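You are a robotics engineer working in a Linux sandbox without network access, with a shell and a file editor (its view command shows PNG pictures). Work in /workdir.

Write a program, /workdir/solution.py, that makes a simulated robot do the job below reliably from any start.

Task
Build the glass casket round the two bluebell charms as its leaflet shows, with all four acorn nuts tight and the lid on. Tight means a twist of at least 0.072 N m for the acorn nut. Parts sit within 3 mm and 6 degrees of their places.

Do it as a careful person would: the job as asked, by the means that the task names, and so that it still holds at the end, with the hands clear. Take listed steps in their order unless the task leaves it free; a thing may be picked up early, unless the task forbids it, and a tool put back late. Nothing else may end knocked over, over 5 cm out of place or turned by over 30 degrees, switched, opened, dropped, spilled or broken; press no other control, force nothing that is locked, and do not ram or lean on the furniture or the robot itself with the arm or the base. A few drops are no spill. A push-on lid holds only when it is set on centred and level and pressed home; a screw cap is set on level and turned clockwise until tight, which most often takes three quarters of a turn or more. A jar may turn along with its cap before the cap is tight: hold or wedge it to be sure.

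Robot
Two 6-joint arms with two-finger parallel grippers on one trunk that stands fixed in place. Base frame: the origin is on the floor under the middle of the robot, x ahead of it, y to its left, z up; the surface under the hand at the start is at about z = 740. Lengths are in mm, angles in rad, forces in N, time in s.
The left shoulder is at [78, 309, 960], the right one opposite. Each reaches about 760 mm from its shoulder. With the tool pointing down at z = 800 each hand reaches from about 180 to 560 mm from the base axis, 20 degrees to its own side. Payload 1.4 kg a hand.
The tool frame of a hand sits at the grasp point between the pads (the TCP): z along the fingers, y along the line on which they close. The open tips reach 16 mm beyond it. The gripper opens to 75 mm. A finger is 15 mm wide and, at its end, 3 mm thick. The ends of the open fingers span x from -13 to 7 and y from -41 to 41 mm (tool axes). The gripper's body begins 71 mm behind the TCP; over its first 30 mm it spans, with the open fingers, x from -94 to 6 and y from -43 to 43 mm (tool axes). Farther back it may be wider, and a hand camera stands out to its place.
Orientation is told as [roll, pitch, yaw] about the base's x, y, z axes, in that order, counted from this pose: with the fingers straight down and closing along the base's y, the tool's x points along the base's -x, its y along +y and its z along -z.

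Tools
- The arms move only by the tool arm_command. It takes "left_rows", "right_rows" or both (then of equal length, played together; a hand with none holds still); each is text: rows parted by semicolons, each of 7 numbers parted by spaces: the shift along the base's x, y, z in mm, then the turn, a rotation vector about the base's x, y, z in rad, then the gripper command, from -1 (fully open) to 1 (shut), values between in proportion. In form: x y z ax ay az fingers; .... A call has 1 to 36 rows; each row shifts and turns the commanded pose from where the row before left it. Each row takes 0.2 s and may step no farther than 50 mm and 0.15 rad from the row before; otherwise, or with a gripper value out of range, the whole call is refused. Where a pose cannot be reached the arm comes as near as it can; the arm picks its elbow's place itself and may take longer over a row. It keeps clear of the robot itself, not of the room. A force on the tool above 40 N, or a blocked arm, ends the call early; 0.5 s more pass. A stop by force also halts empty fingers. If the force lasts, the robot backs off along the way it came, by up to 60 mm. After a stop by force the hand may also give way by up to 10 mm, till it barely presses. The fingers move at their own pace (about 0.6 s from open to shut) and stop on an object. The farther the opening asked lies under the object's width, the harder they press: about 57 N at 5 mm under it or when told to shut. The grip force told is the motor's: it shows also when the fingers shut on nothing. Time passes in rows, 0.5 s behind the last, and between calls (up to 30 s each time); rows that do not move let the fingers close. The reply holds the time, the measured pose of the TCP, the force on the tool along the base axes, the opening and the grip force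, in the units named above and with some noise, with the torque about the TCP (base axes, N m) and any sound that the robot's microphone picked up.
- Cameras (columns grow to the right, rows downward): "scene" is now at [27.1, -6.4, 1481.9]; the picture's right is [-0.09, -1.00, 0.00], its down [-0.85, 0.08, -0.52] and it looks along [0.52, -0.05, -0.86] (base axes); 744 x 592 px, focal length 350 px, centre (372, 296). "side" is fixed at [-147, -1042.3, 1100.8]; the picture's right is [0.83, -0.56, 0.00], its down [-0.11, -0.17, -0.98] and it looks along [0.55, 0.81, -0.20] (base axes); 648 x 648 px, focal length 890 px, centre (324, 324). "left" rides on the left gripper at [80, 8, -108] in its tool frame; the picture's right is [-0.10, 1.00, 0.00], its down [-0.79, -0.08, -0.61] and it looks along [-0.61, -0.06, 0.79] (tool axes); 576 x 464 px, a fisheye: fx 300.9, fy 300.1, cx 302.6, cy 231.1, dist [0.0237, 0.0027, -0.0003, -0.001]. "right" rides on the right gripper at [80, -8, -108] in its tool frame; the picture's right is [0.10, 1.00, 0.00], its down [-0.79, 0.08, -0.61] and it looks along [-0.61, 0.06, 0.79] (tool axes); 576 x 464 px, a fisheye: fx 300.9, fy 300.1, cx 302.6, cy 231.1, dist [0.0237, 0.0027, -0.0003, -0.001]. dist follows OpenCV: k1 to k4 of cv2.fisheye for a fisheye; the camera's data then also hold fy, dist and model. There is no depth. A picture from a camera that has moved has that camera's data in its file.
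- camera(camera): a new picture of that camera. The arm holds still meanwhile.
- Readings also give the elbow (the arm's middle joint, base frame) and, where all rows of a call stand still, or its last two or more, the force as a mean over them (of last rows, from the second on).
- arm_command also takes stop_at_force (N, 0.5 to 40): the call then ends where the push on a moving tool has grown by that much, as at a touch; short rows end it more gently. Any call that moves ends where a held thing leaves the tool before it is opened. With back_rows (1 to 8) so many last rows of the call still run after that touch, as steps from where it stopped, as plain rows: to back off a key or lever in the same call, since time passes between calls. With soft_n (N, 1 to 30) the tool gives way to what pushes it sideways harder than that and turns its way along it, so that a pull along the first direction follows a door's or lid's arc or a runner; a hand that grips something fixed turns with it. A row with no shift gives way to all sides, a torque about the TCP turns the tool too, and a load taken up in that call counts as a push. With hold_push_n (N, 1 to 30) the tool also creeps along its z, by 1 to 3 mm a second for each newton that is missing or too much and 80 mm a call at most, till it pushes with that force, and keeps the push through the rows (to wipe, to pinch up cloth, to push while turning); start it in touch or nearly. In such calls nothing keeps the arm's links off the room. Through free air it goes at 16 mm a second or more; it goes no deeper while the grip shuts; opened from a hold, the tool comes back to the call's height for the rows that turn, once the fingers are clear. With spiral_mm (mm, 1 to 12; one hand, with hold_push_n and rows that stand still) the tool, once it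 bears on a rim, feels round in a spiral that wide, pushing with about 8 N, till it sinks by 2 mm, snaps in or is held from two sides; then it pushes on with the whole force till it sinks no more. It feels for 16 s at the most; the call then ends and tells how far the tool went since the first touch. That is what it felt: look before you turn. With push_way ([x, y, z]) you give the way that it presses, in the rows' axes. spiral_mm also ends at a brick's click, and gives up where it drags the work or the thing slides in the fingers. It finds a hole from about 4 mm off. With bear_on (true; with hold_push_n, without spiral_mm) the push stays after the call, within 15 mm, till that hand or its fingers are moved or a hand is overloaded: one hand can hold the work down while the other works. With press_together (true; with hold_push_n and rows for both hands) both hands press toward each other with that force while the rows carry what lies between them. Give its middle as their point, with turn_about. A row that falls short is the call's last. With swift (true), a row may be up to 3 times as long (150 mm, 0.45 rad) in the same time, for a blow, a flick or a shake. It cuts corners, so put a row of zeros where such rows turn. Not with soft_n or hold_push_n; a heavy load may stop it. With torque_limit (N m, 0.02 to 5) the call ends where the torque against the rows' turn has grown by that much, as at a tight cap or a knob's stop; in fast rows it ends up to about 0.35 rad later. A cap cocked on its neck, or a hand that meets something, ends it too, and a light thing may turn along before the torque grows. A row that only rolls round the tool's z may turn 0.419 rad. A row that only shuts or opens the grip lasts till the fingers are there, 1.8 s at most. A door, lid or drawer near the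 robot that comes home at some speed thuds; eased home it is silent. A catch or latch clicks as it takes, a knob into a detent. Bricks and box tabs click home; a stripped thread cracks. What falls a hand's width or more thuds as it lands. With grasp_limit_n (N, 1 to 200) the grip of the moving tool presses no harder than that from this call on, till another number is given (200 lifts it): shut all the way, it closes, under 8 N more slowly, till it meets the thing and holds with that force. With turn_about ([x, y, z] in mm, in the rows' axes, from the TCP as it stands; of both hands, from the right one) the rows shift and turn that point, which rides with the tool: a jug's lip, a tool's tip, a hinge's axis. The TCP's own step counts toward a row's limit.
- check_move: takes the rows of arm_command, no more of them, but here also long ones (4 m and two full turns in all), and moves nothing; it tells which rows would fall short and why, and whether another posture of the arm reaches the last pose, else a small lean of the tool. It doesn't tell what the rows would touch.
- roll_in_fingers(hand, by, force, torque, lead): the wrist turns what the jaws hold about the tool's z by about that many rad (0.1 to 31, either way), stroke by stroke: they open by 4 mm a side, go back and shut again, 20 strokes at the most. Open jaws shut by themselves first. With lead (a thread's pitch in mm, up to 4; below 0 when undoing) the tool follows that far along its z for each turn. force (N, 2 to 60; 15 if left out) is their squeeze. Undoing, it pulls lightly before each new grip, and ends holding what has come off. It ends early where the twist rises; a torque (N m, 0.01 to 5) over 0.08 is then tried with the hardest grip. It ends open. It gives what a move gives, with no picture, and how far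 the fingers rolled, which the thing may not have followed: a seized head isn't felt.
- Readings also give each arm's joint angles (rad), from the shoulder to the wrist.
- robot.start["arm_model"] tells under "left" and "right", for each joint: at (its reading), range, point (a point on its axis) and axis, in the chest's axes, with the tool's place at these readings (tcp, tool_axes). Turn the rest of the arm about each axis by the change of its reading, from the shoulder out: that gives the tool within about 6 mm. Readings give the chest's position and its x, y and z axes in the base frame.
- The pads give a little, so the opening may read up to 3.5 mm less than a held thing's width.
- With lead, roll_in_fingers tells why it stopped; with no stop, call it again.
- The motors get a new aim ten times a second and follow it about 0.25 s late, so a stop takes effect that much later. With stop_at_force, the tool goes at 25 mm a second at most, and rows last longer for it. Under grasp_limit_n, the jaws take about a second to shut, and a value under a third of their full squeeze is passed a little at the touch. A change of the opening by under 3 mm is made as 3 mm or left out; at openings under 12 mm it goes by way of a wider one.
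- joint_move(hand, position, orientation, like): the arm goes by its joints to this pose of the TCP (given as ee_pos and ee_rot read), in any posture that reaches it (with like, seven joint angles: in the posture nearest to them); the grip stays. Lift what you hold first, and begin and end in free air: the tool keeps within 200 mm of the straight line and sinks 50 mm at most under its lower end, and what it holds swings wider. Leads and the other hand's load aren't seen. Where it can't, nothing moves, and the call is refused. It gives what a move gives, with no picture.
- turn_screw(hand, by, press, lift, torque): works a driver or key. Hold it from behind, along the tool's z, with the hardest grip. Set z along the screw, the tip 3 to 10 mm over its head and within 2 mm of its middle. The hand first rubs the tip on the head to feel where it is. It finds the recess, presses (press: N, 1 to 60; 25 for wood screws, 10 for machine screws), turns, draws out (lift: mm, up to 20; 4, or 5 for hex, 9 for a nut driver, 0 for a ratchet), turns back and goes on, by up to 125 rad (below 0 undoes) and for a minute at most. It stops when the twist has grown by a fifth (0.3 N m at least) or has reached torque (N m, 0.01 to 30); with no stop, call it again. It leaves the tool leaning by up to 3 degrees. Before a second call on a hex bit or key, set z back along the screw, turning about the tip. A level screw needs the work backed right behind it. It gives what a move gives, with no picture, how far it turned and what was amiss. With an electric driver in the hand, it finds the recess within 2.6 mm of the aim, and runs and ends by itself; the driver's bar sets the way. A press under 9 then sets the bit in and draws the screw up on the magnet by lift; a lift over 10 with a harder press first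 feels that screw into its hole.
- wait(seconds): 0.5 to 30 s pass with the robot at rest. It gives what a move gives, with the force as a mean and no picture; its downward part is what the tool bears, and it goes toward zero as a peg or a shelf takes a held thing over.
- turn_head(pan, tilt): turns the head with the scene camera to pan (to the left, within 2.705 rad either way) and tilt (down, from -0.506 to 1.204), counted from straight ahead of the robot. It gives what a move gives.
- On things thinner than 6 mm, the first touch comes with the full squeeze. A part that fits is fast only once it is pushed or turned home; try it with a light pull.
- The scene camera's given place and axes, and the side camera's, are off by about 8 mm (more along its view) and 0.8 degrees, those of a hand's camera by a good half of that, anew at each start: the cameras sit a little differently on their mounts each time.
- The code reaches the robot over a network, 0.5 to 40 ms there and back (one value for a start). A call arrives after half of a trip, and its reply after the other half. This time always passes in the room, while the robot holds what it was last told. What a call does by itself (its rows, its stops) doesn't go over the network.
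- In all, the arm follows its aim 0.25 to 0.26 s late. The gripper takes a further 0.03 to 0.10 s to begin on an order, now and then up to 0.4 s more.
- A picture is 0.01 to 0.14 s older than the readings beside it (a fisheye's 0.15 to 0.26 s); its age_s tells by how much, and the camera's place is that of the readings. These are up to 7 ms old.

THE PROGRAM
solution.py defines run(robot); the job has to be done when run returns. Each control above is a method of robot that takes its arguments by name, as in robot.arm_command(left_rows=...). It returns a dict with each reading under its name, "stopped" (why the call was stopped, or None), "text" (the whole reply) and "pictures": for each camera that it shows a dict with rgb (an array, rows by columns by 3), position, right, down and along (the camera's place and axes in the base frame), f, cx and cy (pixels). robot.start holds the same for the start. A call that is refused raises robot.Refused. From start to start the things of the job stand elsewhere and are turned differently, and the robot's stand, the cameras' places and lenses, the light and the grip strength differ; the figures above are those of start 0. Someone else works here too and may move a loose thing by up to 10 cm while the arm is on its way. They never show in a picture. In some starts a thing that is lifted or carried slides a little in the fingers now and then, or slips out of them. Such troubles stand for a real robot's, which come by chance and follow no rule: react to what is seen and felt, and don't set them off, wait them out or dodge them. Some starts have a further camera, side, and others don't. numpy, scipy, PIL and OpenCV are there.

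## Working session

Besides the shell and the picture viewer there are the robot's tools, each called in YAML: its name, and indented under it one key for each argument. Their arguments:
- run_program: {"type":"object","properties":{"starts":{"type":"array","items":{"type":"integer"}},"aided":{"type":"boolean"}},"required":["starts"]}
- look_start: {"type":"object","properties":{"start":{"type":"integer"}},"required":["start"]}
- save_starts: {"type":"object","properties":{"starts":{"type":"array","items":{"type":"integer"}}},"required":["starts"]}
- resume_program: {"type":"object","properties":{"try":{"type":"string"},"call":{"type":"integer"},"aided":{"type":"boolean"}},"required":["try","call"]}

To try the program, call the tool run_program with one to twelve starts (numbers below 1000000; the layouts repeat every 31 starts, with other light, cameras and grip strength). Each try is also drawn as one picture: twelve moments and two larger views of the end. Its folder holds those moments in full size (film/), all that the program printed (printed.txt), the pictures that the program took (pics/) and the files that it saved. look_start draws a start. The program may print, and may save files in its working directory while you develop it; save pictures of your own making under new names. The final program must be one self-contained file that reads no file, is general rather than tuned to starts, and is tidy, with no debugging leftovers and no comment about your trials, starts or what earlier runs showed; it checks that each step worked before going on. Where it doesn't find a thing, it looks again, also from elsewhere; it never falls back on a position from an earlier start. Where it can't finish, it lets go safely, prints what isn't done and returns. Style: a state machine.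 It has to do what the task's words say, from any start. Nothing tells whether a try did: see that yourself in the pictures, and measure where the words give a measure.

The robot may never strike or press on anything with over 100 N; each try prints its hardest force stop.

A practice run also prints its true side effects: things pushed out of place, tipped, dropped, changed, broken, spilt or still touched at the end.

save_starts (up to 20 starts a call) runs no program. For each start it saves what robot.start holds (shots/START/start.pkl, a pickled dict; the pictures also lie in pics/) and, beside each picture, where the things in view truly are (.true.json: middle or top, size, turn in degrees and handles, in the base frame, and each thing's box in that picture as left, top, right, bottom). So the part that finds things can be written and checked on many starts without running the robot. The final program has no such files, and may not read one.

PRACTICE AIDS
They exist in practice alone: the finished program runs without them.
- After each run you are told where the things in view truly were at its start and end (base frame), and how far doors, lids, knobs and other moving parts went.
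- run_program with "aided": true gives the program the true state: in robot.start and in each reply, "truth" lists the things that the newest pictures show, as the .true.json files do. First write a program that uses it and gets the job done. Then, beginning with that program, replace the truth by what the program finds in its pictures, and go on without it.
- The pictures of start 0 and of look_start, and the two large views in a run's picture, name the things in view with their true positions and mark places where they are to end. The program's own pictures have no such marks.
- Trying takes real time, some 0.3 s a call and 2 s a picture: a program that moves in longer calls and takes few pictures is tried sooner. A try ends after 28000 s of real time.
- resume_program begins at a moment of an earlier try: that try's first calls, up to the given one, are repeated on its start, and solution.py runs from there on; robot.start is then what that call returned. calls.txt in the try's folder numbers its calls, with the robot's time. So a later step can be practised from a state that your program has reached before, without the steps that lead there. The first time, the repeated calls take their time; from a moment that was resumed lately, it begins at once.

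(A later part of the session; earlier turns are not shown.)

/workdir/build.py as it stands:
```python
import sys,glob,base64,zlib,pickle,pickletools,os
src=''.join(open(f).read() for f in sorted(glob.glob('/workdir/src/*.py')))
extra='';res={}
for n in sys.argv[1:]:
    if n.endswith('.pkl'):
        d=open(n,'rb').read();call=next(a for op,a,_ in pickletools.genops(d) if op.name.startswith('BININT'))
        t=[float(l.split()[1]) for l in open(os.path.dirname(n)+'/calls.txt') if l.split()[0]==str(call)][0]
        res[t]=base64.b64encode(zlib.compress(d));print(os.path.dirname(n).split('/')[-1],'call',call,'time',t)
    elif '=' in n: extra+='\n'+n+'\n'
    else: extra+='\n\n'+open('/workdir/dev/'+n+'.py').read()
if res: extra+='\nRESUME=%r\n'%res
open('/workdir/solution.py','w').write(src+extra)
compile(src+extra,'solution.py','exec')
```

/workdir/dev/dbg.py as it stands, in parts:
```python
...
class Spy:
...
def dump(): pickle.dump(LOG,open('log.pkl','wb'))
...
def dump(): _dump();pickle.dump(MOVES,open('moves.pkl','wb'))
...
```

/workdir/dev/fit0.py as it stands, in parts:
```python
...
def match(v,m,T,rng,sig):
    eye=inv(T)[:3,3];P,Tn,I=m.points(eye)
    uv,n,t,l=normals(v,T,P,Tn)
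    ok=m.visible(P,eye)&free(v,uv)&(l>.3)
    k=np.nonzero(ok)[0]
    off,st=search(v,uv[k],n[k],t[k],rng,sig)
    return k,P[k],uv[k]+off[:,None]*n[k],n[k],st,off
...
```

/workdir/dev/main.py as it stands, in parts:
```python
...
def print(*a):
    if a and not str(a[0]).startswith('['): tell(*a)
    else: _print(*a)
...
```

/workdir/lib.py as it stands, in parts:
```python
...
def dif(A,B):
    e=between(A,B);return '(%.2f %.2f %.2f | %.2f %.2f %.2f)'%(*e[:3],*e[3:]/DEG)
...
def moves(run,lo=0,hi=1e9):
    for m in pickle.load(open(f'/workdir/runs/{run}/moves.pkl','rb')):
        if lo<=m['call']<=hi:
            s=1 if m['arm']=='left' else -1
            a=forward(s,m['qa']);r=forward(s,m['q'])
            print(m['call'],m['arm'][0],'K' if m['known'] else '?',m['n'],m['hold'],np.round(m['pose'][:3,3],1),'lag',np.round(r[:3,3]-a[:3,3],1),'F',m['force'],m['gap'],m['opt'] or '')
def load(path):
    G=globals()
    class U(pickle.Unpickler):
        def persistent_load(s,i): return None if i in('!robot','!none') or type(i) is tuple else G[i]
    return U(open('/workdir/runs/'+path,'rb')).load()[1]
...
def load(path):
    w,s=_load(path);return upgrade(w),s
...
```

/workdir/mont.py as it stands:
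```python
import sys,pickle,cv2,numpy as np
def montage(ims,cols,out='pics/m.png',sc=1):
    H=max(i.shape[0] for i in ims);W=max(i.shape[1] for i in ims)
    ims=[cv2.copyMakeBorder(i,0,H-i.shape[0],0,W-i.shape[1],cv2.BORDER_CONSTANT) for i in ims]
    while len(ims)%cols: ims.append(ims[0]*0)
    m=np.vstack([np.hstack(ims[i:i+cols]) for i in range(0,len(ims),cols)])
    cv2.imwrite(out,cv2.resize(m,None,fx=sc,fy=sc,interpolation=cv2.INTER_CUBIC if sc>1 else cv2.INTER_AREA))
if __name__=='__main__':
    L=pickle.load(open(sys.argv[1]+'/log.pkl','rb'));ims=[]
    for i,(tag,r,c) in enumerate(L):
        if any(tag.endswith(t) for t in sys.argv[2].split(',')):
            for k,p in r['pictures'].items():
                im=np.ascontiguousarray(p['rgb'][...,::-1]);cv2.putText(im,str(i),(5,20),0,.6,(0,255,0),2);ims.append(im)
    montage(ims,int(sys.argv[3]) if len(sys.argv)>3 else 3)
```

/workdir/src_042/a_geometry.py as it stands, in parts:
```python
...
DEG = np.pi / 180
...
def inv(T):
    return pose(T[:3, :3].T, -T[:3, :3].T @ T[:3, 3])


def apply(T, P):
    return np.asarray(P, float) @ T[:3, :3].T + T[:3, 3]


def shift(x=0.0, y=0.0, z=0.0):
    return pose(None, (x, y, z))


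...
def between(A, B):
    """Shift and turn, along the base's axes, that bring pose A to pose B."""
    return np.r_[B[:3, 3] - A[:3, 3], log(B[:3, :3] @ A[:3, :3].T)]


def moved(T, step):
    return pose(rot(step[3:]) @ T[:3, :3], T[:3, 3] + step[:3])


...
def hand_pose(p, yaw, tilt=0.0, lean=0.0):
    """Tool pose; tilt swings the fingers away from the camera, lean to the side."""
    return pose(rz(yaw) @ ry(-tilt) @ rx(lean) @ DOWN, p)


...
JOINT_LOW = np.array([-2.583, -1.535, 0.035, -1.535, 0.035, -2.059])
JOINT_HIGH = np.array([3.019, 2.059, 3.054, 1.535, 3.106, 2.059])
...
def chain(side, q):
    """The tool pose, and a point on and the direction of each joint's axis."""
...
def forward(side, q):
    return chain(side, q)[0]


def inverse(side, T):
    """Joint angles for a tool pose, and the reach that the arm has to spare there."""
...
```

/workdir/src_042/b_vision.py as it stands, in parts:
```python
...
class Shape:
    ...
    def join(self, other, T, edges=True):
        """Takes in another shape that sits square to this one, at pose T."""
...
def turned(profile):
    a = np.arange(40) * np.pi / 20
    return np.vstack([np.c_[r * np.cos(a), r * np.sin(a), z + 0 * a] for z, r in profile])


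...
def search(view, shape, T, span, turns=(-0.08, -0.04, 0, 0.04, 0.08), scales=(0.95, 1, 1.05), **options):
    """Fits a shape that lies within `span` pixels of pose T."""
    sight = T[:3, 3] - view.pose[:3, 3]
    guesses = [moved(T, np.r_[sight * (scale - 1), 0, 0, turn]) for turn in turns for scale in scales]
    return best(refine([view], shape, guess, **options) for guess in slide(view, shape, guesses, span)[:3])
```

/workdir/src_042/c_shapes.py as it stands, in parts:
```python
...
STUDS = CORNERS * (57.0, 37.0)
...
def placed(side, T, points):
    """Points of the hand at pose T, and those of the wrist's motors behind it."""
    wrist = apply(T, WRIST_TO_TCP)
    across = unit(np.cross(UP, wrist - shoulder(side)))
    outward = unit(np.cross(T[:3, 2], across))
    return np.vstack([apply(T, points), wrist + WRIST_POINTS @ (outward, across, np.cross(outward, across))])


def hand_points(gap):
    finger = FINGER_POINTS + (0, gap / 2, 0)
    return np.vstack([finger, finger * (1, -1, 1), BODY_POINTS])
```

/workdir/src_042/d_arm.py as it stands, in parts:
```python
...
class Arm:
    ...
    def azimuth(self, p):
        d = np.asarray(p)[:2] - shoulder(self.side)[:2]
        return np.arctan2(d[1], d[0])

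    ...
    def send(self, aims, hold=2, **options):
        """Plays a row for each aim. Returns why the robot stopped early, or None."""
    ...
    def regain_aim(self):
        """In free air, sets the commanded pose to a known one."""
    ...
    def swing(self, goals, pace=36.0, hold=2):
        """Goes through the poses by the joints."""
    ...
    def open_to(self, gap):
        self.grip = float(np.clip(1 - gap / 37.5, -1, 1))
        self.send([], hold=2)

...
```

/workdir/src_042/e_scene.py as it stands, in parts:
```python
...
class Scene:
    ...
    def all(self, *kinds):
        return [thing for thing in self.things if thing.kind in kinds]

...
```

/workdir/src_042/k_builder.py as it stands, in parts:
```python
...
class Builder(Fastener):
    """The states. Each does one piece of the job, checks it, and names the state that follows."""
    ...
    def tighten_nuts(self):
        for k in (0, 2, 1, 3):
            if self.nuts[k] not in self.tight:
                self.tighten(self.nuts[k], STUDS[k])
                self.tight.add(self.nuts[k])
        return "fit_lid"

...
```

View /workdir/pics/m.png

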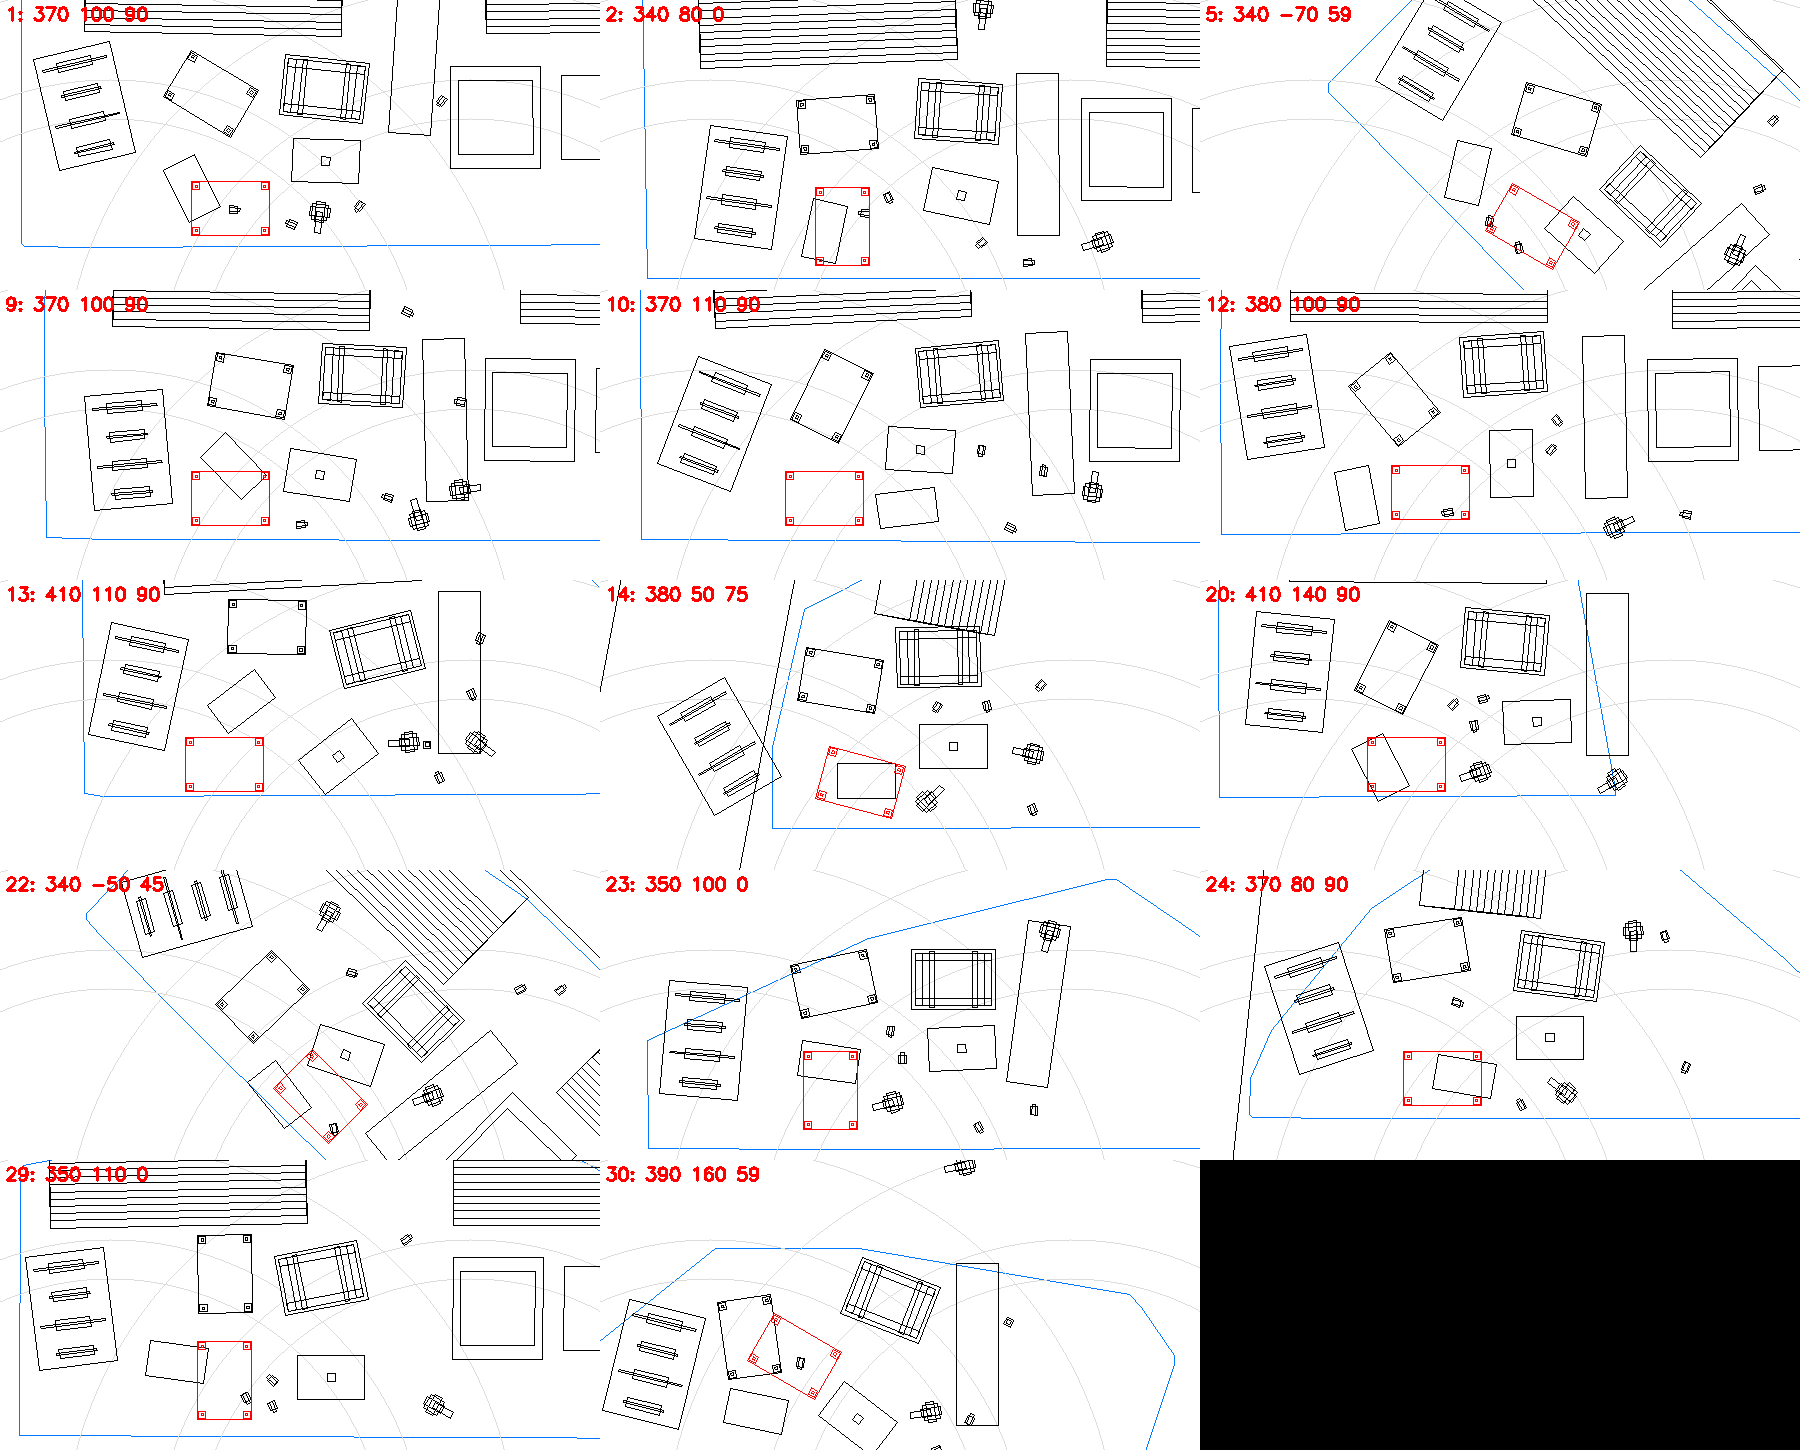

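```bash
cd /workdir && cat > dev/x_cm.py <<'E'
def rows_for(arm, goals, start=None):
    a=arm.aim if start is None else start;out=[]
    for T in goals:
        out.append(" ".join("%.5f"%v for v in (*between(a,T),arm.grip)));a=T
    return ";".join(out)
def run(robot):
    w=Builder(Spy(robot));L,R=w.arms
    for a in w.arms: a.regain_aim();a.swing([hand_pose((200, 500 * a.side, 1000), 0.95 * a.side)])
    A=hand_pose((436,79,848),L.azimuth((436,79)));B=hand_pose((356,141,854),0.9,0.5)
    t0=time.time()
    r=robot.check_move(left_rows=rows_for(L,[A,A,A]),right_rows=rows_for(R,[R.aim,shift(z=60)@B,B]));print(time.time()-t0,r)
    B=hand_pose((400,-60,830),0.6,0.3)
    r=robot.check_move(left_rows=rows_for(L,[A,A,A]),right_rows=rows_for(R,[R.aim,shift(z=60)@B,B]));print(time.time()-t0,r)
    B=hand_pose((420,20,830),0.6,0.3)
    r=robot.check_move(left_rows=rows_for(L,[A,A,A]),right_rows=rows_for(R,[R.aim,shift(z=60)@B,B]));print(time.time()-t0,r)
    B=hand_pose((620,20,830),0.6,0.0)
    r=robot.check_move(right_rows=rows_for(R,[B]));print(time.time()-t0,r)
E
python3 build.py dbg x_cm
```

```text
(no output)
```

run_program:
  starts: [0]

```text
start 0: the program ran to its end; ended at 8 s after 8 calls; force stops 0; side effects: none; picture: runs/043_start0/film.png
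truly, at the start (base frame, mm): casket base middle [533.0, 13.0, 773.0], turned -116.0 degrees; velvet cushion middle [390.0, 52.0, 746.0], turned 155.0 degrees; bluebell charm middle [571.0, -310.0, 754.0], turned -86.0 degrees; bluebell charm middle [356.0, -260.0, 749.0], turned 58.0 degrees; long pane middle [608.0, 225.0, 771.0], turned -105.0 degrees; short pane middle [562.0, 237.0, 771.0], turned -105.0 degrees; long pane middle [516.0, 250.0, 771.0], turned -105.0 degrees; short pane middle [469.0, 263.0, 771.0], turned -105.0 degrees; casket rim middle [585.0, -155.0, 759.0], turned -90.0 degrees; casket lid middle [408.0, -147.0, 753.0], turned -18.0 degrees; acorn nut middle [617.0, -306.0, 755.0], turned 154.0 degrees; acorn nut middle [685.0, -240.0, 747.0], turned -150.0 degrees; acorn nut middle [642.0, -256.0, 747.0], turned -6.0 degrees; acorn nut middle [515.0, -321.0, 755.0], turned 73.0 degrees; acorn board middle [506.0, -298.0, 744.0], turned -92.0 degrees; fluted bead middle [460.0, -395.0, 752.0], turned 0.0 degrees
truly, at the end (base frame, mm): casket base middle [533.0, 13.0, 773.0], turned -116.0 degrees; velvet cushion middle [390.0, 52.0, 746.0], turned 155.0 degrees; bluebell charm middle [571.0, -310.0, 754.0], turned -86.0 degrees; bluebell charm middle [356.0, -260.0, 749.0], turned 58.0 degrees; long pane middle [608.0, 225.0, 771.0], turned -105.0 degrees; short pane middle [562.0, 237.0, 771.0], turned -105.0 degrees; long pane middle [516.0, 250.0, 771.0], turned -105.0 degrees; short pane middle [469.0, 263.0, 771.0], turned -105.0 degrees; casket rim middle [585.0, -155.0, 759.0], turned -90.0 degrees; casket lid middle [408.0, -147.0, 753.0], turned -18.0 degrees; acorn nut middle [617.0, -306.0, 755.0], turned 154.0 degrees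; acorn nut middle [685.0, -240.0, 747.0], turned -150.0 degrees; acorn nut middle [642.0, -256.0, 747.0], turned -6.0 degrees; acorn nut middle [515.0, -321.0, 755.0], turned 73.0 degrees; glass pearl middle [460.0, -495.0, 755.0], turned 0.0 degrees; faceted bead middle [460.0, -445.0, 758.0], turned 0.0 degrees
0.4404609203338623 {'stopped': None, 'text': 'right hand would fall short: row 2, 3 (row 2: the arm would meet the other arm; short by 118.0 mm and 0.349 rad; another posture of the arm reaches the last pose)', 'right hand would fall short': 'row 2, 3 (row 2: the arm would meet the other arm; short by 118.0 mm and 0.349 rad; another posture of the arm reaches the last pose)', 'pictures': {}}
0.523003339767456 {'stopped': None, 'text': 'every row is in reach', 'every row is in reach': '', 'pictures': {}}
0.6515109539031982 {'stopped': None, 'text': 'right hand would fall short: row 2, 3 (row 2: the arm would meet the other arm; short by 88.0 mm and 0.244 rad; another posture of the arm reaches the last pose)', 'right hand would fall short': 'row 2, 3 (row 2: the arm would meet the other arm; short by 88.0 mm and 0.244 rad; another posture of the arm reaches the last pose)', 'pictures': {}}
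0.7307281494140625 {'stopped': None, 'text': 'right hand would fall short: row 1 (row 1: joint 4 at its end (1 is at the shoulder); short by 206.0 mm and 0.454 rad; no clear posture reaches the last pose from here)', 'right hand would fall short': 'row 1 (row 1: joint 4 at its end (1 is at the shoulder); short by 206.0 mm and 0.454 rad; no clear posture reaches the last pose from here)', 'pictures': {}}
```

```bash
cd /workdir && sed -n 154,178p src/c_shapes.py && cat > dev/x_cm.py <<'E'
import re
def rows_for(arm, goals, start=None):
    a=arm.aim if start is None else start;out=[]
    for T in goals:
        out.append(" ".join("%.5f"%v for v in (*between(a,T),arm.grip)));a=T
    return ";".join(out)
def run(robot):
    w=Builder(robot);L,R=w.arms;rg=np.random.default_rng(1);data=[]
    for a in w.arms: a.regain_aim();a.swing([hand_pose((200, 500 * a.side, 1000), 0.95 * a.side)])
    L.open_to(26);R.open_to(0);R.send([],hold=4)
    while len(data)<700:
        p=np.array([rg.uniform(300,440),rg.uniform(0,130),rg.choice([820,845])])
        A=hand_pose(p,L.azimuth(p)+rg.uniform(-110,110)*DEG)
        d=rg.uniform(-170,-10)*DEG;u=np.array([np.cos(d),np.sin(d),0])
        B=hand_pose((0,0,815),rg.uniform(0,2*np.pi),rg.choice([0,0,1])*rg.uniform(-.5,.7),rg.uniform(-50,50)*DEG)
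        if B[:2,2]@-u[:2]<0.0: continue
        B0=shift(*(p*(1,1,0)+u*230))@B;B1=shift(*(p*(1,1,0)+u*30))@B
        ok=lambda s,T:(lambda q,r:r>8 and (q>JOINT_LOW+.08).all() and (q<JOINT_HIGH-.08).all())(*inverse(s,T))
        if not(ok(1,A) and ok(-1,B0) and ok(-1,shift(*(p*(1,1,0)+u*90))@B)): continue
        def via(a,T):
            q0,q1=inverse(a.side,a.aim)[0],inverse(a.side,T)[0];return [forward(a.side,q0+(q1-q0)*k/4) for k in (1,2,3,4)]
        try: r=robot.check_move(left_rows=rows_for(L,[L.aim]*4+via(L,A)+[A]),right_rows=rows_for(R,via(R,B0)+[B0]*4+[B1]))
        except robot.Refused as e: print(e);continue
        data.append((A,B0,B1,r['text']))
    pickle.dump(data,open('cm.pkl','wb'))
E
python3 build.py dbg x_cm
```

```text
def gripper_points():
    """Points on one finger (shut, at y > 0) and on the rest of the hand, for keeping clear of things."""
    finger = []
    for z in (16, 13, 10, 6, 2, -3, -8, -14, -20, -27, -34, -42, -50, -58, -66):
        rear = np.interp(-z, (-16, -2, 34, 50, 62), (-4.5, -17, -50, -72, -94))
        thick = np.interp(-z, (-16, 12, 30, 50, 64), (2.8, 7.7, 15.4, 23.6, 26))
        xs = np.linspace(rear, 6.8, int((6.8 - rear) / 6) + 2)
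        finger += [(x, y, z) for x in xs for y in (0.2, thick)]
        finger += [(x, y, z) for x in (rear, 6.8) for y in np.arange(5, thick - 2, 6)]
    body = list(itertools.product(np.linspace(-94, 7, 9), np.linspace(-43, 43, 8), (-71,)))
    body += itertools.product((-94, -44, 7), (-43, 0, 43), (-86, -101))
    body += [(-44 + 33 * np.cos(a), 33 * np.sin(a), z) for a in np.arange(8) * np.pi / 4 for z in (-130, -170, -210)]
    camera = box_corners((-14, -14, -24), (14, 14, 2)) @ CAMERA_AXES.T + (80, 0, -108)
    camera = np.vstack([camera + (0, y, 0) for y in (-8, 8)])
    return np.array(finger), np.vstack([body, camera])


FINGER_POINTS, BODY_POINTS = gripper_points()
BULK_POINTS = np.vstack([BODY_POINTS, FINGER_POINTS[FINGER_POINTS[:, 2] < -30]])


WRIST_POINTS = np.array(list(itertools.product((60, 100), (-30, 30), (-30, 45))) + list(itertools.product((-40, 40), (-40, 40), (45, 110))))
```

run_program:
  starts: [0]

```text
start 0: the program ran to its end; ended at 15 s after 707 calls; force stops 0; side effects: none; picture: runs/044_start0/film.png
truly, at the start (base frame, mm): casket base middle [533.0, 13.0, 773.0], turned -116.0 degrees; velvet cushion middle [390.0, 52.0, 746.0], turned 155.0 degrees; bluebell charm middle [571.0, -310.0, 754.0], turned -86.0 degrees; bluebell charm middle [356.0, -260.0, 749.0], turned 58.0 degrees; long pane middle [608.0, 225.0, 771.0], turned -105.0 degrees; short pane middle [562.0, 237.0, 771.0], turned -105.0 degrees; long pane middle [516.0, 250.0, 771.0], turned -105.0 degrees; short pane middle [469.0, 263.0, 771.0], turned -105.0 degrees; casket rim middle [585.0, -155.0, 759.0], turned -90.0 degrees; casket lid middle [408.0, -147.0, 753.0], turned -18.0 degrees; acorn nut middle [617.0, -306.0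, 755.0], turned 154.0 degrees; acorn nut middle [685.0, -240.0, 747.0], turned -150.0 degrees; acorn nut middle [642.0, -256.0, 747.0], turned -6.0 degrees; acorn nut middle [515.0, -321.0, 755.0], turned 73.0 degrees; acorn board middle [506.0, -298.0, 744.0], turned -92.0 degrees; fluted bead middle [460.0, -395.0, 752.0], turned 0.0 degrees
truly, at the end (base frame, mm): casket base middle [533.0, 13.0, 773.0], turned -116.0 degrees; velvet cushion middle [390.0, 52.0, 746.0], turned 155.0 degrees; bluebell charm middle [571.0, -310.0, 754.0], turned -86.0 degrees; bluebell charm middle [356.0, -260.0, 749.0], turned 58.0 degrees; long pane middle [608.0, 225.0, 771.0], turned -105.0 degrees; short pane middle [562.0, 237.0, 771.0], turned -105.0 degrees; long pane middle [516.0, 250.0, 771.0], turned -105.0 degrees; short pane middle [469.0, 263.0, 771.0], turned -105.0 degrees; casket rim middle [585.0, -155.0, 759.0], turned -90.0 degrees; casket lid middle [408.0, -147.0, 753.0], turned -18.0 degrees; acorn nut middle [617.0, -306.0, 755.0], turned 154.0 degrees; acorn nut middle [685.0, -240.0, 747.0], turned -150.0 degrees; acorn nut middle [642.0, -256.0, 747.0], turned -6.0 degrees; acorn nut middle [515.0, -321.0, 755.0], turned 73.0 degrees; glass pearl middle [460.0, -495.0, 755.0], turned 0.0 degrees; faceted bead middle [460.0, -445.0, 758.0], turned 0.0 degrees
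```

```bash
cd /workdir && export OMP_NUM_THREADS=1 && cat > t.py <<'E'
from lib import *
import re,collections
D=pickle.load(open('runs/044_start0/cm.pkl','rb'))
print(collections.Counter(re.sub(r'[\d.]+ (mm|rad)','N',t)[:120] for *_,t in D).most_common(8))
def whole(side,T,gap):
    q=inverse(side,T)[0];_,P,_=chain(side,q)
    return placed(side,T,hand_points(gap)),P
def seg(a,b,n=12): return np.linspace(a,b,n)
S=[]
for A,B0,B1,t in D:
    m=re.match(r'right hand would fall short: row 9 \(row 9: the arm would meet the other arm; short by ([\d.]+) mm',t)
    if not m or 'left hand' in t: continue
    s=float(m[1]);T=moved(B1,between(B1,B0)*s/200)
    a,Pa=whole(1,A,26);b,Pb=whole(-1,T,0)
    d,i=cKDTree(a).query(b);k=d.argmin()
    fa=np.vstack([seg(Pa[2],Pa[3]),seg(Pa[3],Pa[4],4)]);fb=np.vstack([seg(Pb[2],Pb[3]),seg(Pb[3],Pb[4],4)])
    S.append((s,d[k],*apply(inv(A),a[i[k]]),*apply(inv(T),b[k]),cKDTree(fa).query(fb)[0].min(),cKDTree(a).query(fb)[0].min(),cKDTree(fa).query(b)[0].min()))
S=np.array(S);print(len(S),np.percentile(S[:,1],[0,5,25,50,75,95,100]))
print(S[S[:,1].argsort()[::-1][:25]].round(0));print(S[S[:,1].argsort()[:15]].round(0)); print(sorted(set(S[:,0]))[:30])
E
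python3 t.py
```

```text
[('right hand would fall short: row 9 (row 9: the arm would meet the other arm; short by N and N; another posture of the ar', 387), ("right hand would fall short: row 4, 5, 6, 7, 8, 9 (row 4: the arm would meet the robot's body; short by N and N; another", 169), ('every row is in reach', 101), ('right hand would fall short: row 9 (row 9: the arm would meet the other arm; short by N and N; no clear posture reaches ', 17), ("right hand would fall short: row 4, 5, 6, 7, 8 (row 4: the arm would meet the robot's body; short by N and N; another po", 10), ("right hand would fall short: row 4, 5, 6, 7, 8, 9 (row 4: the arm would meet the robot's body; short by N and N; no clea", 8), ('right hand would fall short: row 9 (row 9: joint 4 at its end (1 is at the shoulder); short by N and N; no clear posture', 3), ('left hand would fall short: row 8 (row 8: the arm would meet the other arm; short by N and N; another posture of the arm', 2)]
404 [ 0.23  1.05  2.79  6.1  10.49 18.38 70.43]
[[ 162.   70.  -18.  -43.  -71.  -94.   43.  -71.   90.  151.   30.]
 [  85.   30.   91.  -21.  -98.    7.   43. -101.  147.   84.   89.]
 [ 141.   27.  -44.  -43.  -71.  -94.   43. -101.  135.   79.   85.]
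 [ 121.   26.  -43.  -43.  -71.  -94.   43. -101.  133.   59.   86.]
 [ 119.   25.    7.  -38.  -58.  -94.   43.  -86.  147.   75.   92.]
 [ 134.   25. -108.  -83. -136. -143.  -27. -130.  146.   91.   92.]
 [ 129.   25.    7.  -43.  -71.  -94.   43. -101.  136.   82.   80.]
 [ 162.   24. -124.  -67. -136.  -67.   23. -170.  147.   47.  110.]
 [ 121.   23.  -94.  -43.  -71.  -81.   43.  -71.  152.   98.   86.]
 [ 117.   23. -148.   -5. -136.    3.   45. -197.  143.   39.  103.]
 [ 185.   23.  -94.  -43.  -71.  -94.   43. -101.  156.   96.   90.]
 [  70.   22.    7.  -37.  -50.  -69.   43.  -71.  143.   65.   73.]
 [ 130.   22.  -81.  -43.  -71.  -94.   -0.  -86.  142.   76.   85.]
 [ 104.   21.    7.  -37.  -50.  -94.  -11.  -66.  144.   68.   90.]
 [ 188.   20. -148.   -2. -136.  -67.   23. -170.  134.   30.   95.]
 [ 128.   20. -143.   34. -136.  -67.   23. -170.  137.   35.   98.]
 [ 108.   20.  -94.  -43. -101. -118.   73. -136.  139.   88.   67.]
 [ 158.   19.  -64.  103. -136.  -67.   23. -170.  138.   37.   98.]
 [ 116.   19.  -53.  104. -136.  -67.   23. -170.  146.   43.  110.]
 [ 111.   18.    7.  -43.  -71.  -94.   18.  -71.  141.   82.   88.]
 [ 106.   18. -123.  -68. -136. -102.   87. -136.  149.  100.   96.]
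 [  70.   18.  -44.  -43.  -71.  -94.   43.  -86.  142.   77.   89.]
 [  98.   18.  -45.  104. -136.  -44.   33. -170.  130.   34.   92.]
 [ 132.   18.  -77.    0. -130.  -57.  102. -131.  129.   86.   29.]
 [  98.   17.  -87.  -38.  -58.   -6.   43.  -71.  149.   92.   78.]]
[[ 85.   0. -76. -39. -66. -88.  26. -66. 129.  83.  38.]
 [149.   0. -94.  30. -66. -88. -26. -66. 131.  92.  25.]
 [  4.   0. -44. -31. -71. -70.  26. -66. 129.  54.  69.]
 [ 79.   0. -61. -18. -42. -94. -31. -71. 144.  70.  41.]
 [ 22.   0. -57. -38. -58.   7.  -5. -66.  83.  42.  20.]
 [  3.   0. -57.  13. -58.   7.  26. -66. 128.  36.  78.]
 [ 54.   1. -81. -13. -58.   7.  25. -58. 130.  79.  24.]
 [ 98.   1. -94.  31. -71. -94.  31. -71. 134.  36.  85.]
 [  6.   1. -10. -13. -14. -38. -14. -27. 120.  53.  57.]
 [ 25.   1. -61. -37. -50. -61.  17. -42. 129.  94.  34.]
 [ 91.   1. -75. -13. -58. -69.  -6. -71.  89.  42.  33.]
 [105.   1. -81. -38. -58. -87.  25. -58. 134.  81.  65.]
 [ 17.   1. -94. -24. -66.   7.   0. -86. 130.  42.  75.]
 [ 75.   1. -82. -39. -66.   7.  43. -86. 141.  71.  91.]
 [102.   1. -81. -13. -58. -87. -25. -58. 133.  86.  37.]]
[np.float64(3.0), np.float64(4.0), np.float64(5.0), np.float64(6.0), np.float64(8.0), np.float64(9.0), np.float64(10.0), np.float64(11.0), np.float64(12.0), np.float64(13.0), np.float64(14.0), np.float64(15.0), np.float64(16.0), np.float64(17.0), np.float64(18.0), np.float64(19.0), np.float64(20.0), np.float64(21.0), np.float64(22.0), np.float64(23.0), np.float64(24.0), np.float64(25.0), np.float64(26.0), np.float64(27.0), np.float64(28.0), np.float64(30.0), np.float64(31.0), np.float64(32.0), np.float64(33.0), np.float64(34.0)]
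```

```bash
cd /workdir && export OMP_NUM_THREADS=1 && cat > t.py <<'E'
from lib import *
import re
for run in sorted(glob.glob('runs/04[012]_*')):
    cks=sorted(glob.glob(run+'/ck_*tighten_nuts.pkl'))
    if not cks: continue
    w,_=load(cks[0][5:]);turned={k:n.turned/DEG for k,n in w.nuts.items()};cur=None;out={}
    for l in open(run+'/detail.txt'):
        m=re.search(r'steady (\w) \[\s*(-?\d+)\.\s+(-?\d+)\.\]',l)
        if m: cur=[k for k in range(4) if tuple(STUDS[k])==(int(m[2]),int(m[3]))][0];out.setdefault(cur,[])
        m=re.search(r'felt \[(.*)\]',l)
        if m: out[cur].append([float(x) for x in m[1].split(',')])
    print(run[5:],[(round(turned[k]),round(turned[k]+sum(len(f)-1 for f in v)*7.5)) for k,v in out.items()])
    if '105' in run or '109' in run:
        print([l.split()[2] for l in open(run+'/detail.txt') if ' stroke ' in l])
    if '109' in run or '118' in run:
        for k,v in out.items(): print(k,v[-3:])
E
python3 t.py
```

```text
042_start103 [(1852, 2272), (1852, 2332), (1852, 2310), (1852, 2527)]
042_start105 [(1912, 1912)]
['0.03', '0.03', '0.03', '0.03', '0.02', '0.03', '0.04', '0.01', '0.03', '0.06', '0.04', '0.01', '0.05', '0.01', '0.05', '0.01', '0.03', '0.04', '0.02', '0.01', '-0.01', '0.02', '0.05', '0.07', '0.04', '0.0', '0.07', '0.04', '0.05']
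042_start108 [(1852, 2250), (1852, 2377), (1852, 2362), (1852, 2295)]
042_start109 [(1852, 2272), (1852, 2295), (1852, 2310), (1852, 2422)]
['0.03', '0.03', '-0.02', '0.06', '0.01', '0.0', '-0.01', '0.02', '0.0', '-0.01', '0.08', '0.02', '0.01', '0.05', '0.03', '0.02', '0.01', '0.02', '0.0', '-0.01', '0.01', '0.04', '0.03', '0.0', '0.0', '0.01', '0.01', '0.06']
0 [[0.02, -0.02, -0.01, 0.02, 0.01, 0.04, 0.02, 0.01, 0.05], [-0.01, 0.03, 0.03, 0.05, 0.01, 0.04, 0.07, 0.09, 0.05], [0.06, 0.13, 0.14, 0.1, 0.06, 0.04, 0.12, 0.14, 0.16]]
2 [[0.02, 0.02, 0.04, 0.05, 0.02, 0.06, 0.06, 0.05, 0.1], [0.0, 0.08, 0.11, 0.09, 0.09, 0.12, 0.13, 0.13, 0.16], [-0.05, 0.07, 0.17, 0.15]]
1 [[-0.01, 0.05, 0.05, 0.03, 0.03, 0.05, 0.04, 0.05, 0.04], [-0.01, -0.01, 0.06, 0.07, 0.07, 0.06, 0.1, 0.11, 0.11], [-0.09, 0.06, 0.16, 0.12, 0.15, 0.15]]
3 [[-0.01, 0.04, 0.1, 0.11, 0.12, 0.12, 0.15, 0.13, 0.14], [0.01, 0.09, 0.16, 0.12, 0.15, 0.09, 0.08, 0.05, 0.13], [0.01, 0.06, 0.11, 0.14, 0.15]]
042_start113 [(1852, 2250), (1852, 1852)]
042_start115 [(1852, 2527), (1912, 2422), (1965, 2385), (1852, 1852)]
042_start118 [(1852, 2212), (1852, 2332), (1852, 2317), (1852, 2310)]
0 [[0.04, 0.06, 0.05, 0.03, 0.02, 0.01, 0.03, 0.03, 0.04], [-0.02, 0.02, 0.04, 0.04, 0.02, 0.07, 0.02, 0.01, 0.04], [-0.03, 0.05, 0.04, 0.03, 0.03, 0.07, 0.07, 0.2, 0.17]]
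2 [[0.01, 0.0, 0.02, 0.02, 0.07, 0.04, 0.04, 0.02, 0.05], [0.0, 0.03, 0.06, 0.07, 0.01, 0.05, 0.03, 0.07, 0.11], [-0.04, 0.04, 0.06, 0.11, 0.12, 0.13, 0.11, 0.16, 0.14]]
1 [[0.0, 0.04, 0.05, 0.04, 0.04, 0.05, 0.0, 0.04, 0.07], [-0.02, 0.0, 0.03, 0.02, 0.04, 0.06, 0.07, 0.08, 0.08], [-0.01, 0.03, 0.08, 0.14, 0.11, 0.14, 0.15]]
3 [[0.07, 0.02, 0.01, 0.02, 0.0, 0.04, 0.05, 0.01, 0.03], [0.03, 0.04, 0.09, 0.06, 0.06, 0.01, 0.09, 0.15, 0.11], [0.01, 0.03, 0.12, 0.13, 0.16, 0.14]]
042_start119 [(1852, 2302), (2018, 2288), (1852, 2587), (1852, 2310)]
042_start94 [(1912, 2272), (2018, 2280), (1852, 2332), (1860, 2332)]
```

```bash
cd /workdir && export OMP_NUM_THREADS=1 && cat > t.py <<'E'
from lib import *
M=pickle.load(open('runs/042_start105/moves.pkl','rb'))
for m in M:
    if m['n']>25 and m['call']>1000 and m['arm']=='left' and m['call']<1420:
        a=forward(1,m['qa']);r=forward(1,m['q']);print(m['call'],m['n'],m['known'],m['gap'],m['pose'][:3,3].round(0),dif(a,r),m['q'].round(2))
E
python3 t.py; grep -n joint_move runs/042_start105/calls.txt | tail -5 | cut -c1-100
```

```text
1001 40 True 26.1 [331.  38. 846.] (-1.62 0.68 -0.12 | -0.14 -0.24 0.64) [0.66 0.41 1.87 0.8  1.51 1.87]
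1006 32 True 12.0 [330.  38. 821.] (0.00 0.08 4.17 | -0.04 -0.53 0.93) [ 0.9   0.44  1.94  0.69  1.53 -1.95]
1010 40 True 25.8 [328.  38. 847.] (-2.57 0.33 0.87 | -0.05 -0.02 0.75) [0.67 0.41 1.87 0.81 1.51 1.87]
1015 32 True 11.7 [330.  37. 821.] (0.42 -0.52 4.57 | -0.19 -0.63 1.52) [ 0.9   0.44  1.94  0.69  1.53 -1.94]
1019 40 True 25.5 [328.  38. 845.] (-2.45 0.53 -0.54 | -0.28 -0.30 0.57) [0.66 0.4  1.88 0.8  1.51 1.87]
1024 32 True 11.7 [331.  38. 820.] (0.59 0.18 3.35 | -0.24 -0.45 1.32) [ 0.9   0.44  1.94  0.69  1.53 -1.95]
1028 40 True 25.8 [329.  39. 847.] (-2.18 1.22 0.82 | -0.05 -0.02 0.53) [0.66 0.41 1.87 0.81 1.51 1.86]
1035 32 True 12.0 [331.  38. 820.] (-0.13 0.03 4.56 | -0.38 -0.79 0.96) [ 0.9   0.44  1.95  0.68  1.53 -1.95]
1039 40 True 25.8 [330.  40. 846.] (-0.31 2.37 0.00 | -0.03 -0.15 0.62) [0.66 0.41 1.87 0.81 1.51 1.86]
1044 32 True 11.7 [331.  37. 820.] (-0.04 -0.17 4.16 | -0.24 -0.45 1.15) [ 0.9   0.44  1.94  0.69  1.53 -1.95]
1048 40 True 25.5 [330.  39. 844.] (-0.82 1.16 -1.72 | 0.00 -0.22 0.46) [0.66 0.41 1.87 0.8  1.51 1.86]
1055 32 True 11.7 [330.  38. 819.] (-0.50 0.38 3.39 | -0.23 -0.45 0.82) [ 0.9   0.44  1.94  0.69  1.53 -1.95]
1059 40 True 25.8 [328.  39. 844.] (-2.99 1.20 -2.41 | -0.02 0.17 0.50) [0.66 0.41 1.88 0.8  1.51 1.86]
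1064 32 True 12.0 [331.  37. 819.] (1.21 0.56 3.72 | -0.26 -0.71 1.40) [ 0.9   0.44  1.94  0.68  1.53 -1.94]
1068 36 True 25.8 [201. 501. 994.] (0.55 1.65 -5.55 | -0.18 0.24 0.19) [-1.    0.06  1.69  1.35  1.55 -0.05]
1182 30 True 11.4 [405.  38. 821.] (0.49 0.09 6.51 | -0.50 -0.61 1.24) [ 0.76  0.64  1.62  0.8   1.53 -1.83]
1198 37 True 26.4 [404.  40. 846.] (-0.24 1.81 0.69 | 0.17 0.12 0.50) [0.55 0.61 1.56 0.92 1.51 1.87]
1205 31 True 11.7 [405.  38. 822.] (-0.32 0.09 6.24 | -0.34 -0.40 1.30) [ 0.76  0.64  1.62  0.82  1.53 -1.83]
1209 37 True 25.5 [406.  39. 848.] (0.27 1.40 2.42 | -0.17 -0.03 0.40) [0.55 0.61 1.56 0.92 1.51 1.87]
1216 31 True 11.7 [406.  39. 823.] (0.51 0.44 6.89 | -0.37 -0.82 1.24) [ 0.76  0.63  1.62  0.81  1.53 -1.83]
1220 37 True 25.8 [407.  39. 844.] (1.09 1.25 -1.46 | 0.17 0.17 0.62) [0.55 0.62 1.56 0.92 1.51 1.87]
1225 31 True 11.7 [406.  38. 818.] (0.20 0.11 2.38 | -0.31 0.07 1.30) [ 0.75  0.65  1.61  0.81  1.52 -1.83]
1229 37 True 25.8 [407.  38. 844.] (1.49 -0.17 -0.68 | -0.18 -0.04 0.34) [0.55 0.62 1.56 0.91 1.51 1.87]
1235 31 True 11.7 [406.  38. 820.] (-0.07 -0.16 4.30 | -0.25 -0.03 1.17) [ 0.76  0.65  1.61  0.82  1.52 -1.84]
1239 37 True 25.5 [407.  40. 847.] (1.72 1.36 1.62 | -0.27 0.10 0.54) [0.54 0.61 1.55 0.92 1.51 1.87]
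1246 31 True 11.7 [408.  40. 823.] (2.73 1.65 7.38 | -0.15 -0.31 1.39) [ 0.75  0.64  1.6   0.83  1.53 -1.84]
1250 37 True 25.5 [410.  39. 846.] (3.72 0.78 0.47 | -0.11 -0.18 0.44) [0.54 0.62 1.55 0.92 1.51 1.86]
1255 31 True 11.7 [406.  38. 818.] (-0.53 -0.56 3.17 | -0.40 0.55 1.26) [ 0.75  0.65  1.6   0.83  1.51 -1.84]
1259 37 True 25.8 [412.  38. 846.] (5.16 -0.12 0.85 | -0.05 0.03 0.64) [0.54 0.63 1.53 0.93 1.51 1.87]
1263 31 True 12.0 [407.  38. 817.] (0.12 0.33 2.45 | -0.15 0.36 0.90) [ 0.75  0.66  1.6   0.82  1.52 -1.84]
1267 37 True 25.8 [411.  38. 845.] (4.21 0.06 -0.59 | -0.19 -0.04 0.27) [0.54 0.63 1.54 0.92 1.51 1.86]
1271 31 True 11.7 [409.  39. 820.] (0.84 -0.07 4.57 | 0.04 0.50 1.03) [ 0.75  0.66  1.58  0.84  1.52 -1.84]
1274 34 True 25.5 [207. 502. 995.] (6.84 2.08 -5.17 | 0.12 0.42 0.39) [-0.98  0.07  1.67  1.34  1.56 -0.03]
1299 32 True 25.5 [ 395. -118.  786.] (6.76 1.75 1.29 | -0.15 0.05 0.73) [0.82 1.15 0.82 1.11 1.5  1.88]
1337 32 True 11.4 [407. 154. 820.] (0.95 -0.25 6.04 | 0.00 0.44 1.13) [ 0.51  0.44  1.94  0.71  1.53 -1.97]
1353 39 True 26.4 [411. 153. 845.] (6.42 -0.03 0.28 | -0.31 0.05 0.44) [0.28 0.41 1.88 0.8  1.51 1.98]
1360 33 True 12.0 [408. 154. 819.] (2.30 0.44 3.12 | -0.01 0.26 1.32) [ 0.51  0.45  1.94  0.7   1.53 -1.96]
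1364 39 True 25.8 [413. 154. 843.] (7.93 0.76 -1.64 | -0.32 0.04 0.65) [0.27 0.42 1.88 0.8  1.51 1.98]
1371 33 True 11.7 [409. 155. 818.] (2.97 1.28 1.59 | 0.00 0.42 1.77) [ 0.51  0.46  1.93  0.7   1.53 -1.96]
1375 39 True 25.8 [414. 153. 843.] (7.52 0.10 -2.00 | -0.12 0.31 0.87) [0.28 0.42 1.87 0.81 1.51 1.98]
1382 33 True 12.0 [410. 154. 819.] (2.49 2.25 3.19 | 0.47 0.56 1.47) [ 0.51  0.46  1.92  0.71  1.53 -1.96]
1386 37 True 25.8 [415. 151. 840.] (7.25 -0.81 -5.24 | -0.19 0.37 0.87) [0.28 0.43 1.87 0.8  1.51 1.99]
1391 33 True 11.7 [414. 153. 818.] (5.98 0.25 2.18 | 0.05 -0.02 1.89) [ 0.51  0.47  1.92  0.7   1.53 -1.96]
1395 37 True 25.5 [416. 154. 840.] (8.06 2.18 -5.16 | 0.02 0.53 0.79) [0.27 0.44 1.86 0.8  1.51 1.98]
1400 33 True 11.7 [415. 153. 817.] (2.20 -0.96 1.77 | -0.34 0.98 1.69) [ 0.5   0.48  1.9   0.72  1.52 -1.97]
1404 37 True 25.5 [423. 154. 841.] (9.55 0.28 -4.57 | -0.06 0.25 0.89) [0.27 0.45 1.83 0.81 1.52 1.99]
1411 33 True 12.0 [418. 154. 818.] (2.66 2.12 2.62 | 0.20 0.64 1.72) [ 0.5   0.49  1.88  0.72  1.53 -1.96]
1415 39 True 26.1 [424. 153. 843.] (9.04 1.08 -2.59 | -0.05 0.21 0.85) [0.27 0.46 1.82 0.82 1.52 1.98]
1:1 0.8 s joint_move
3:3 4.9 s joint_move
```

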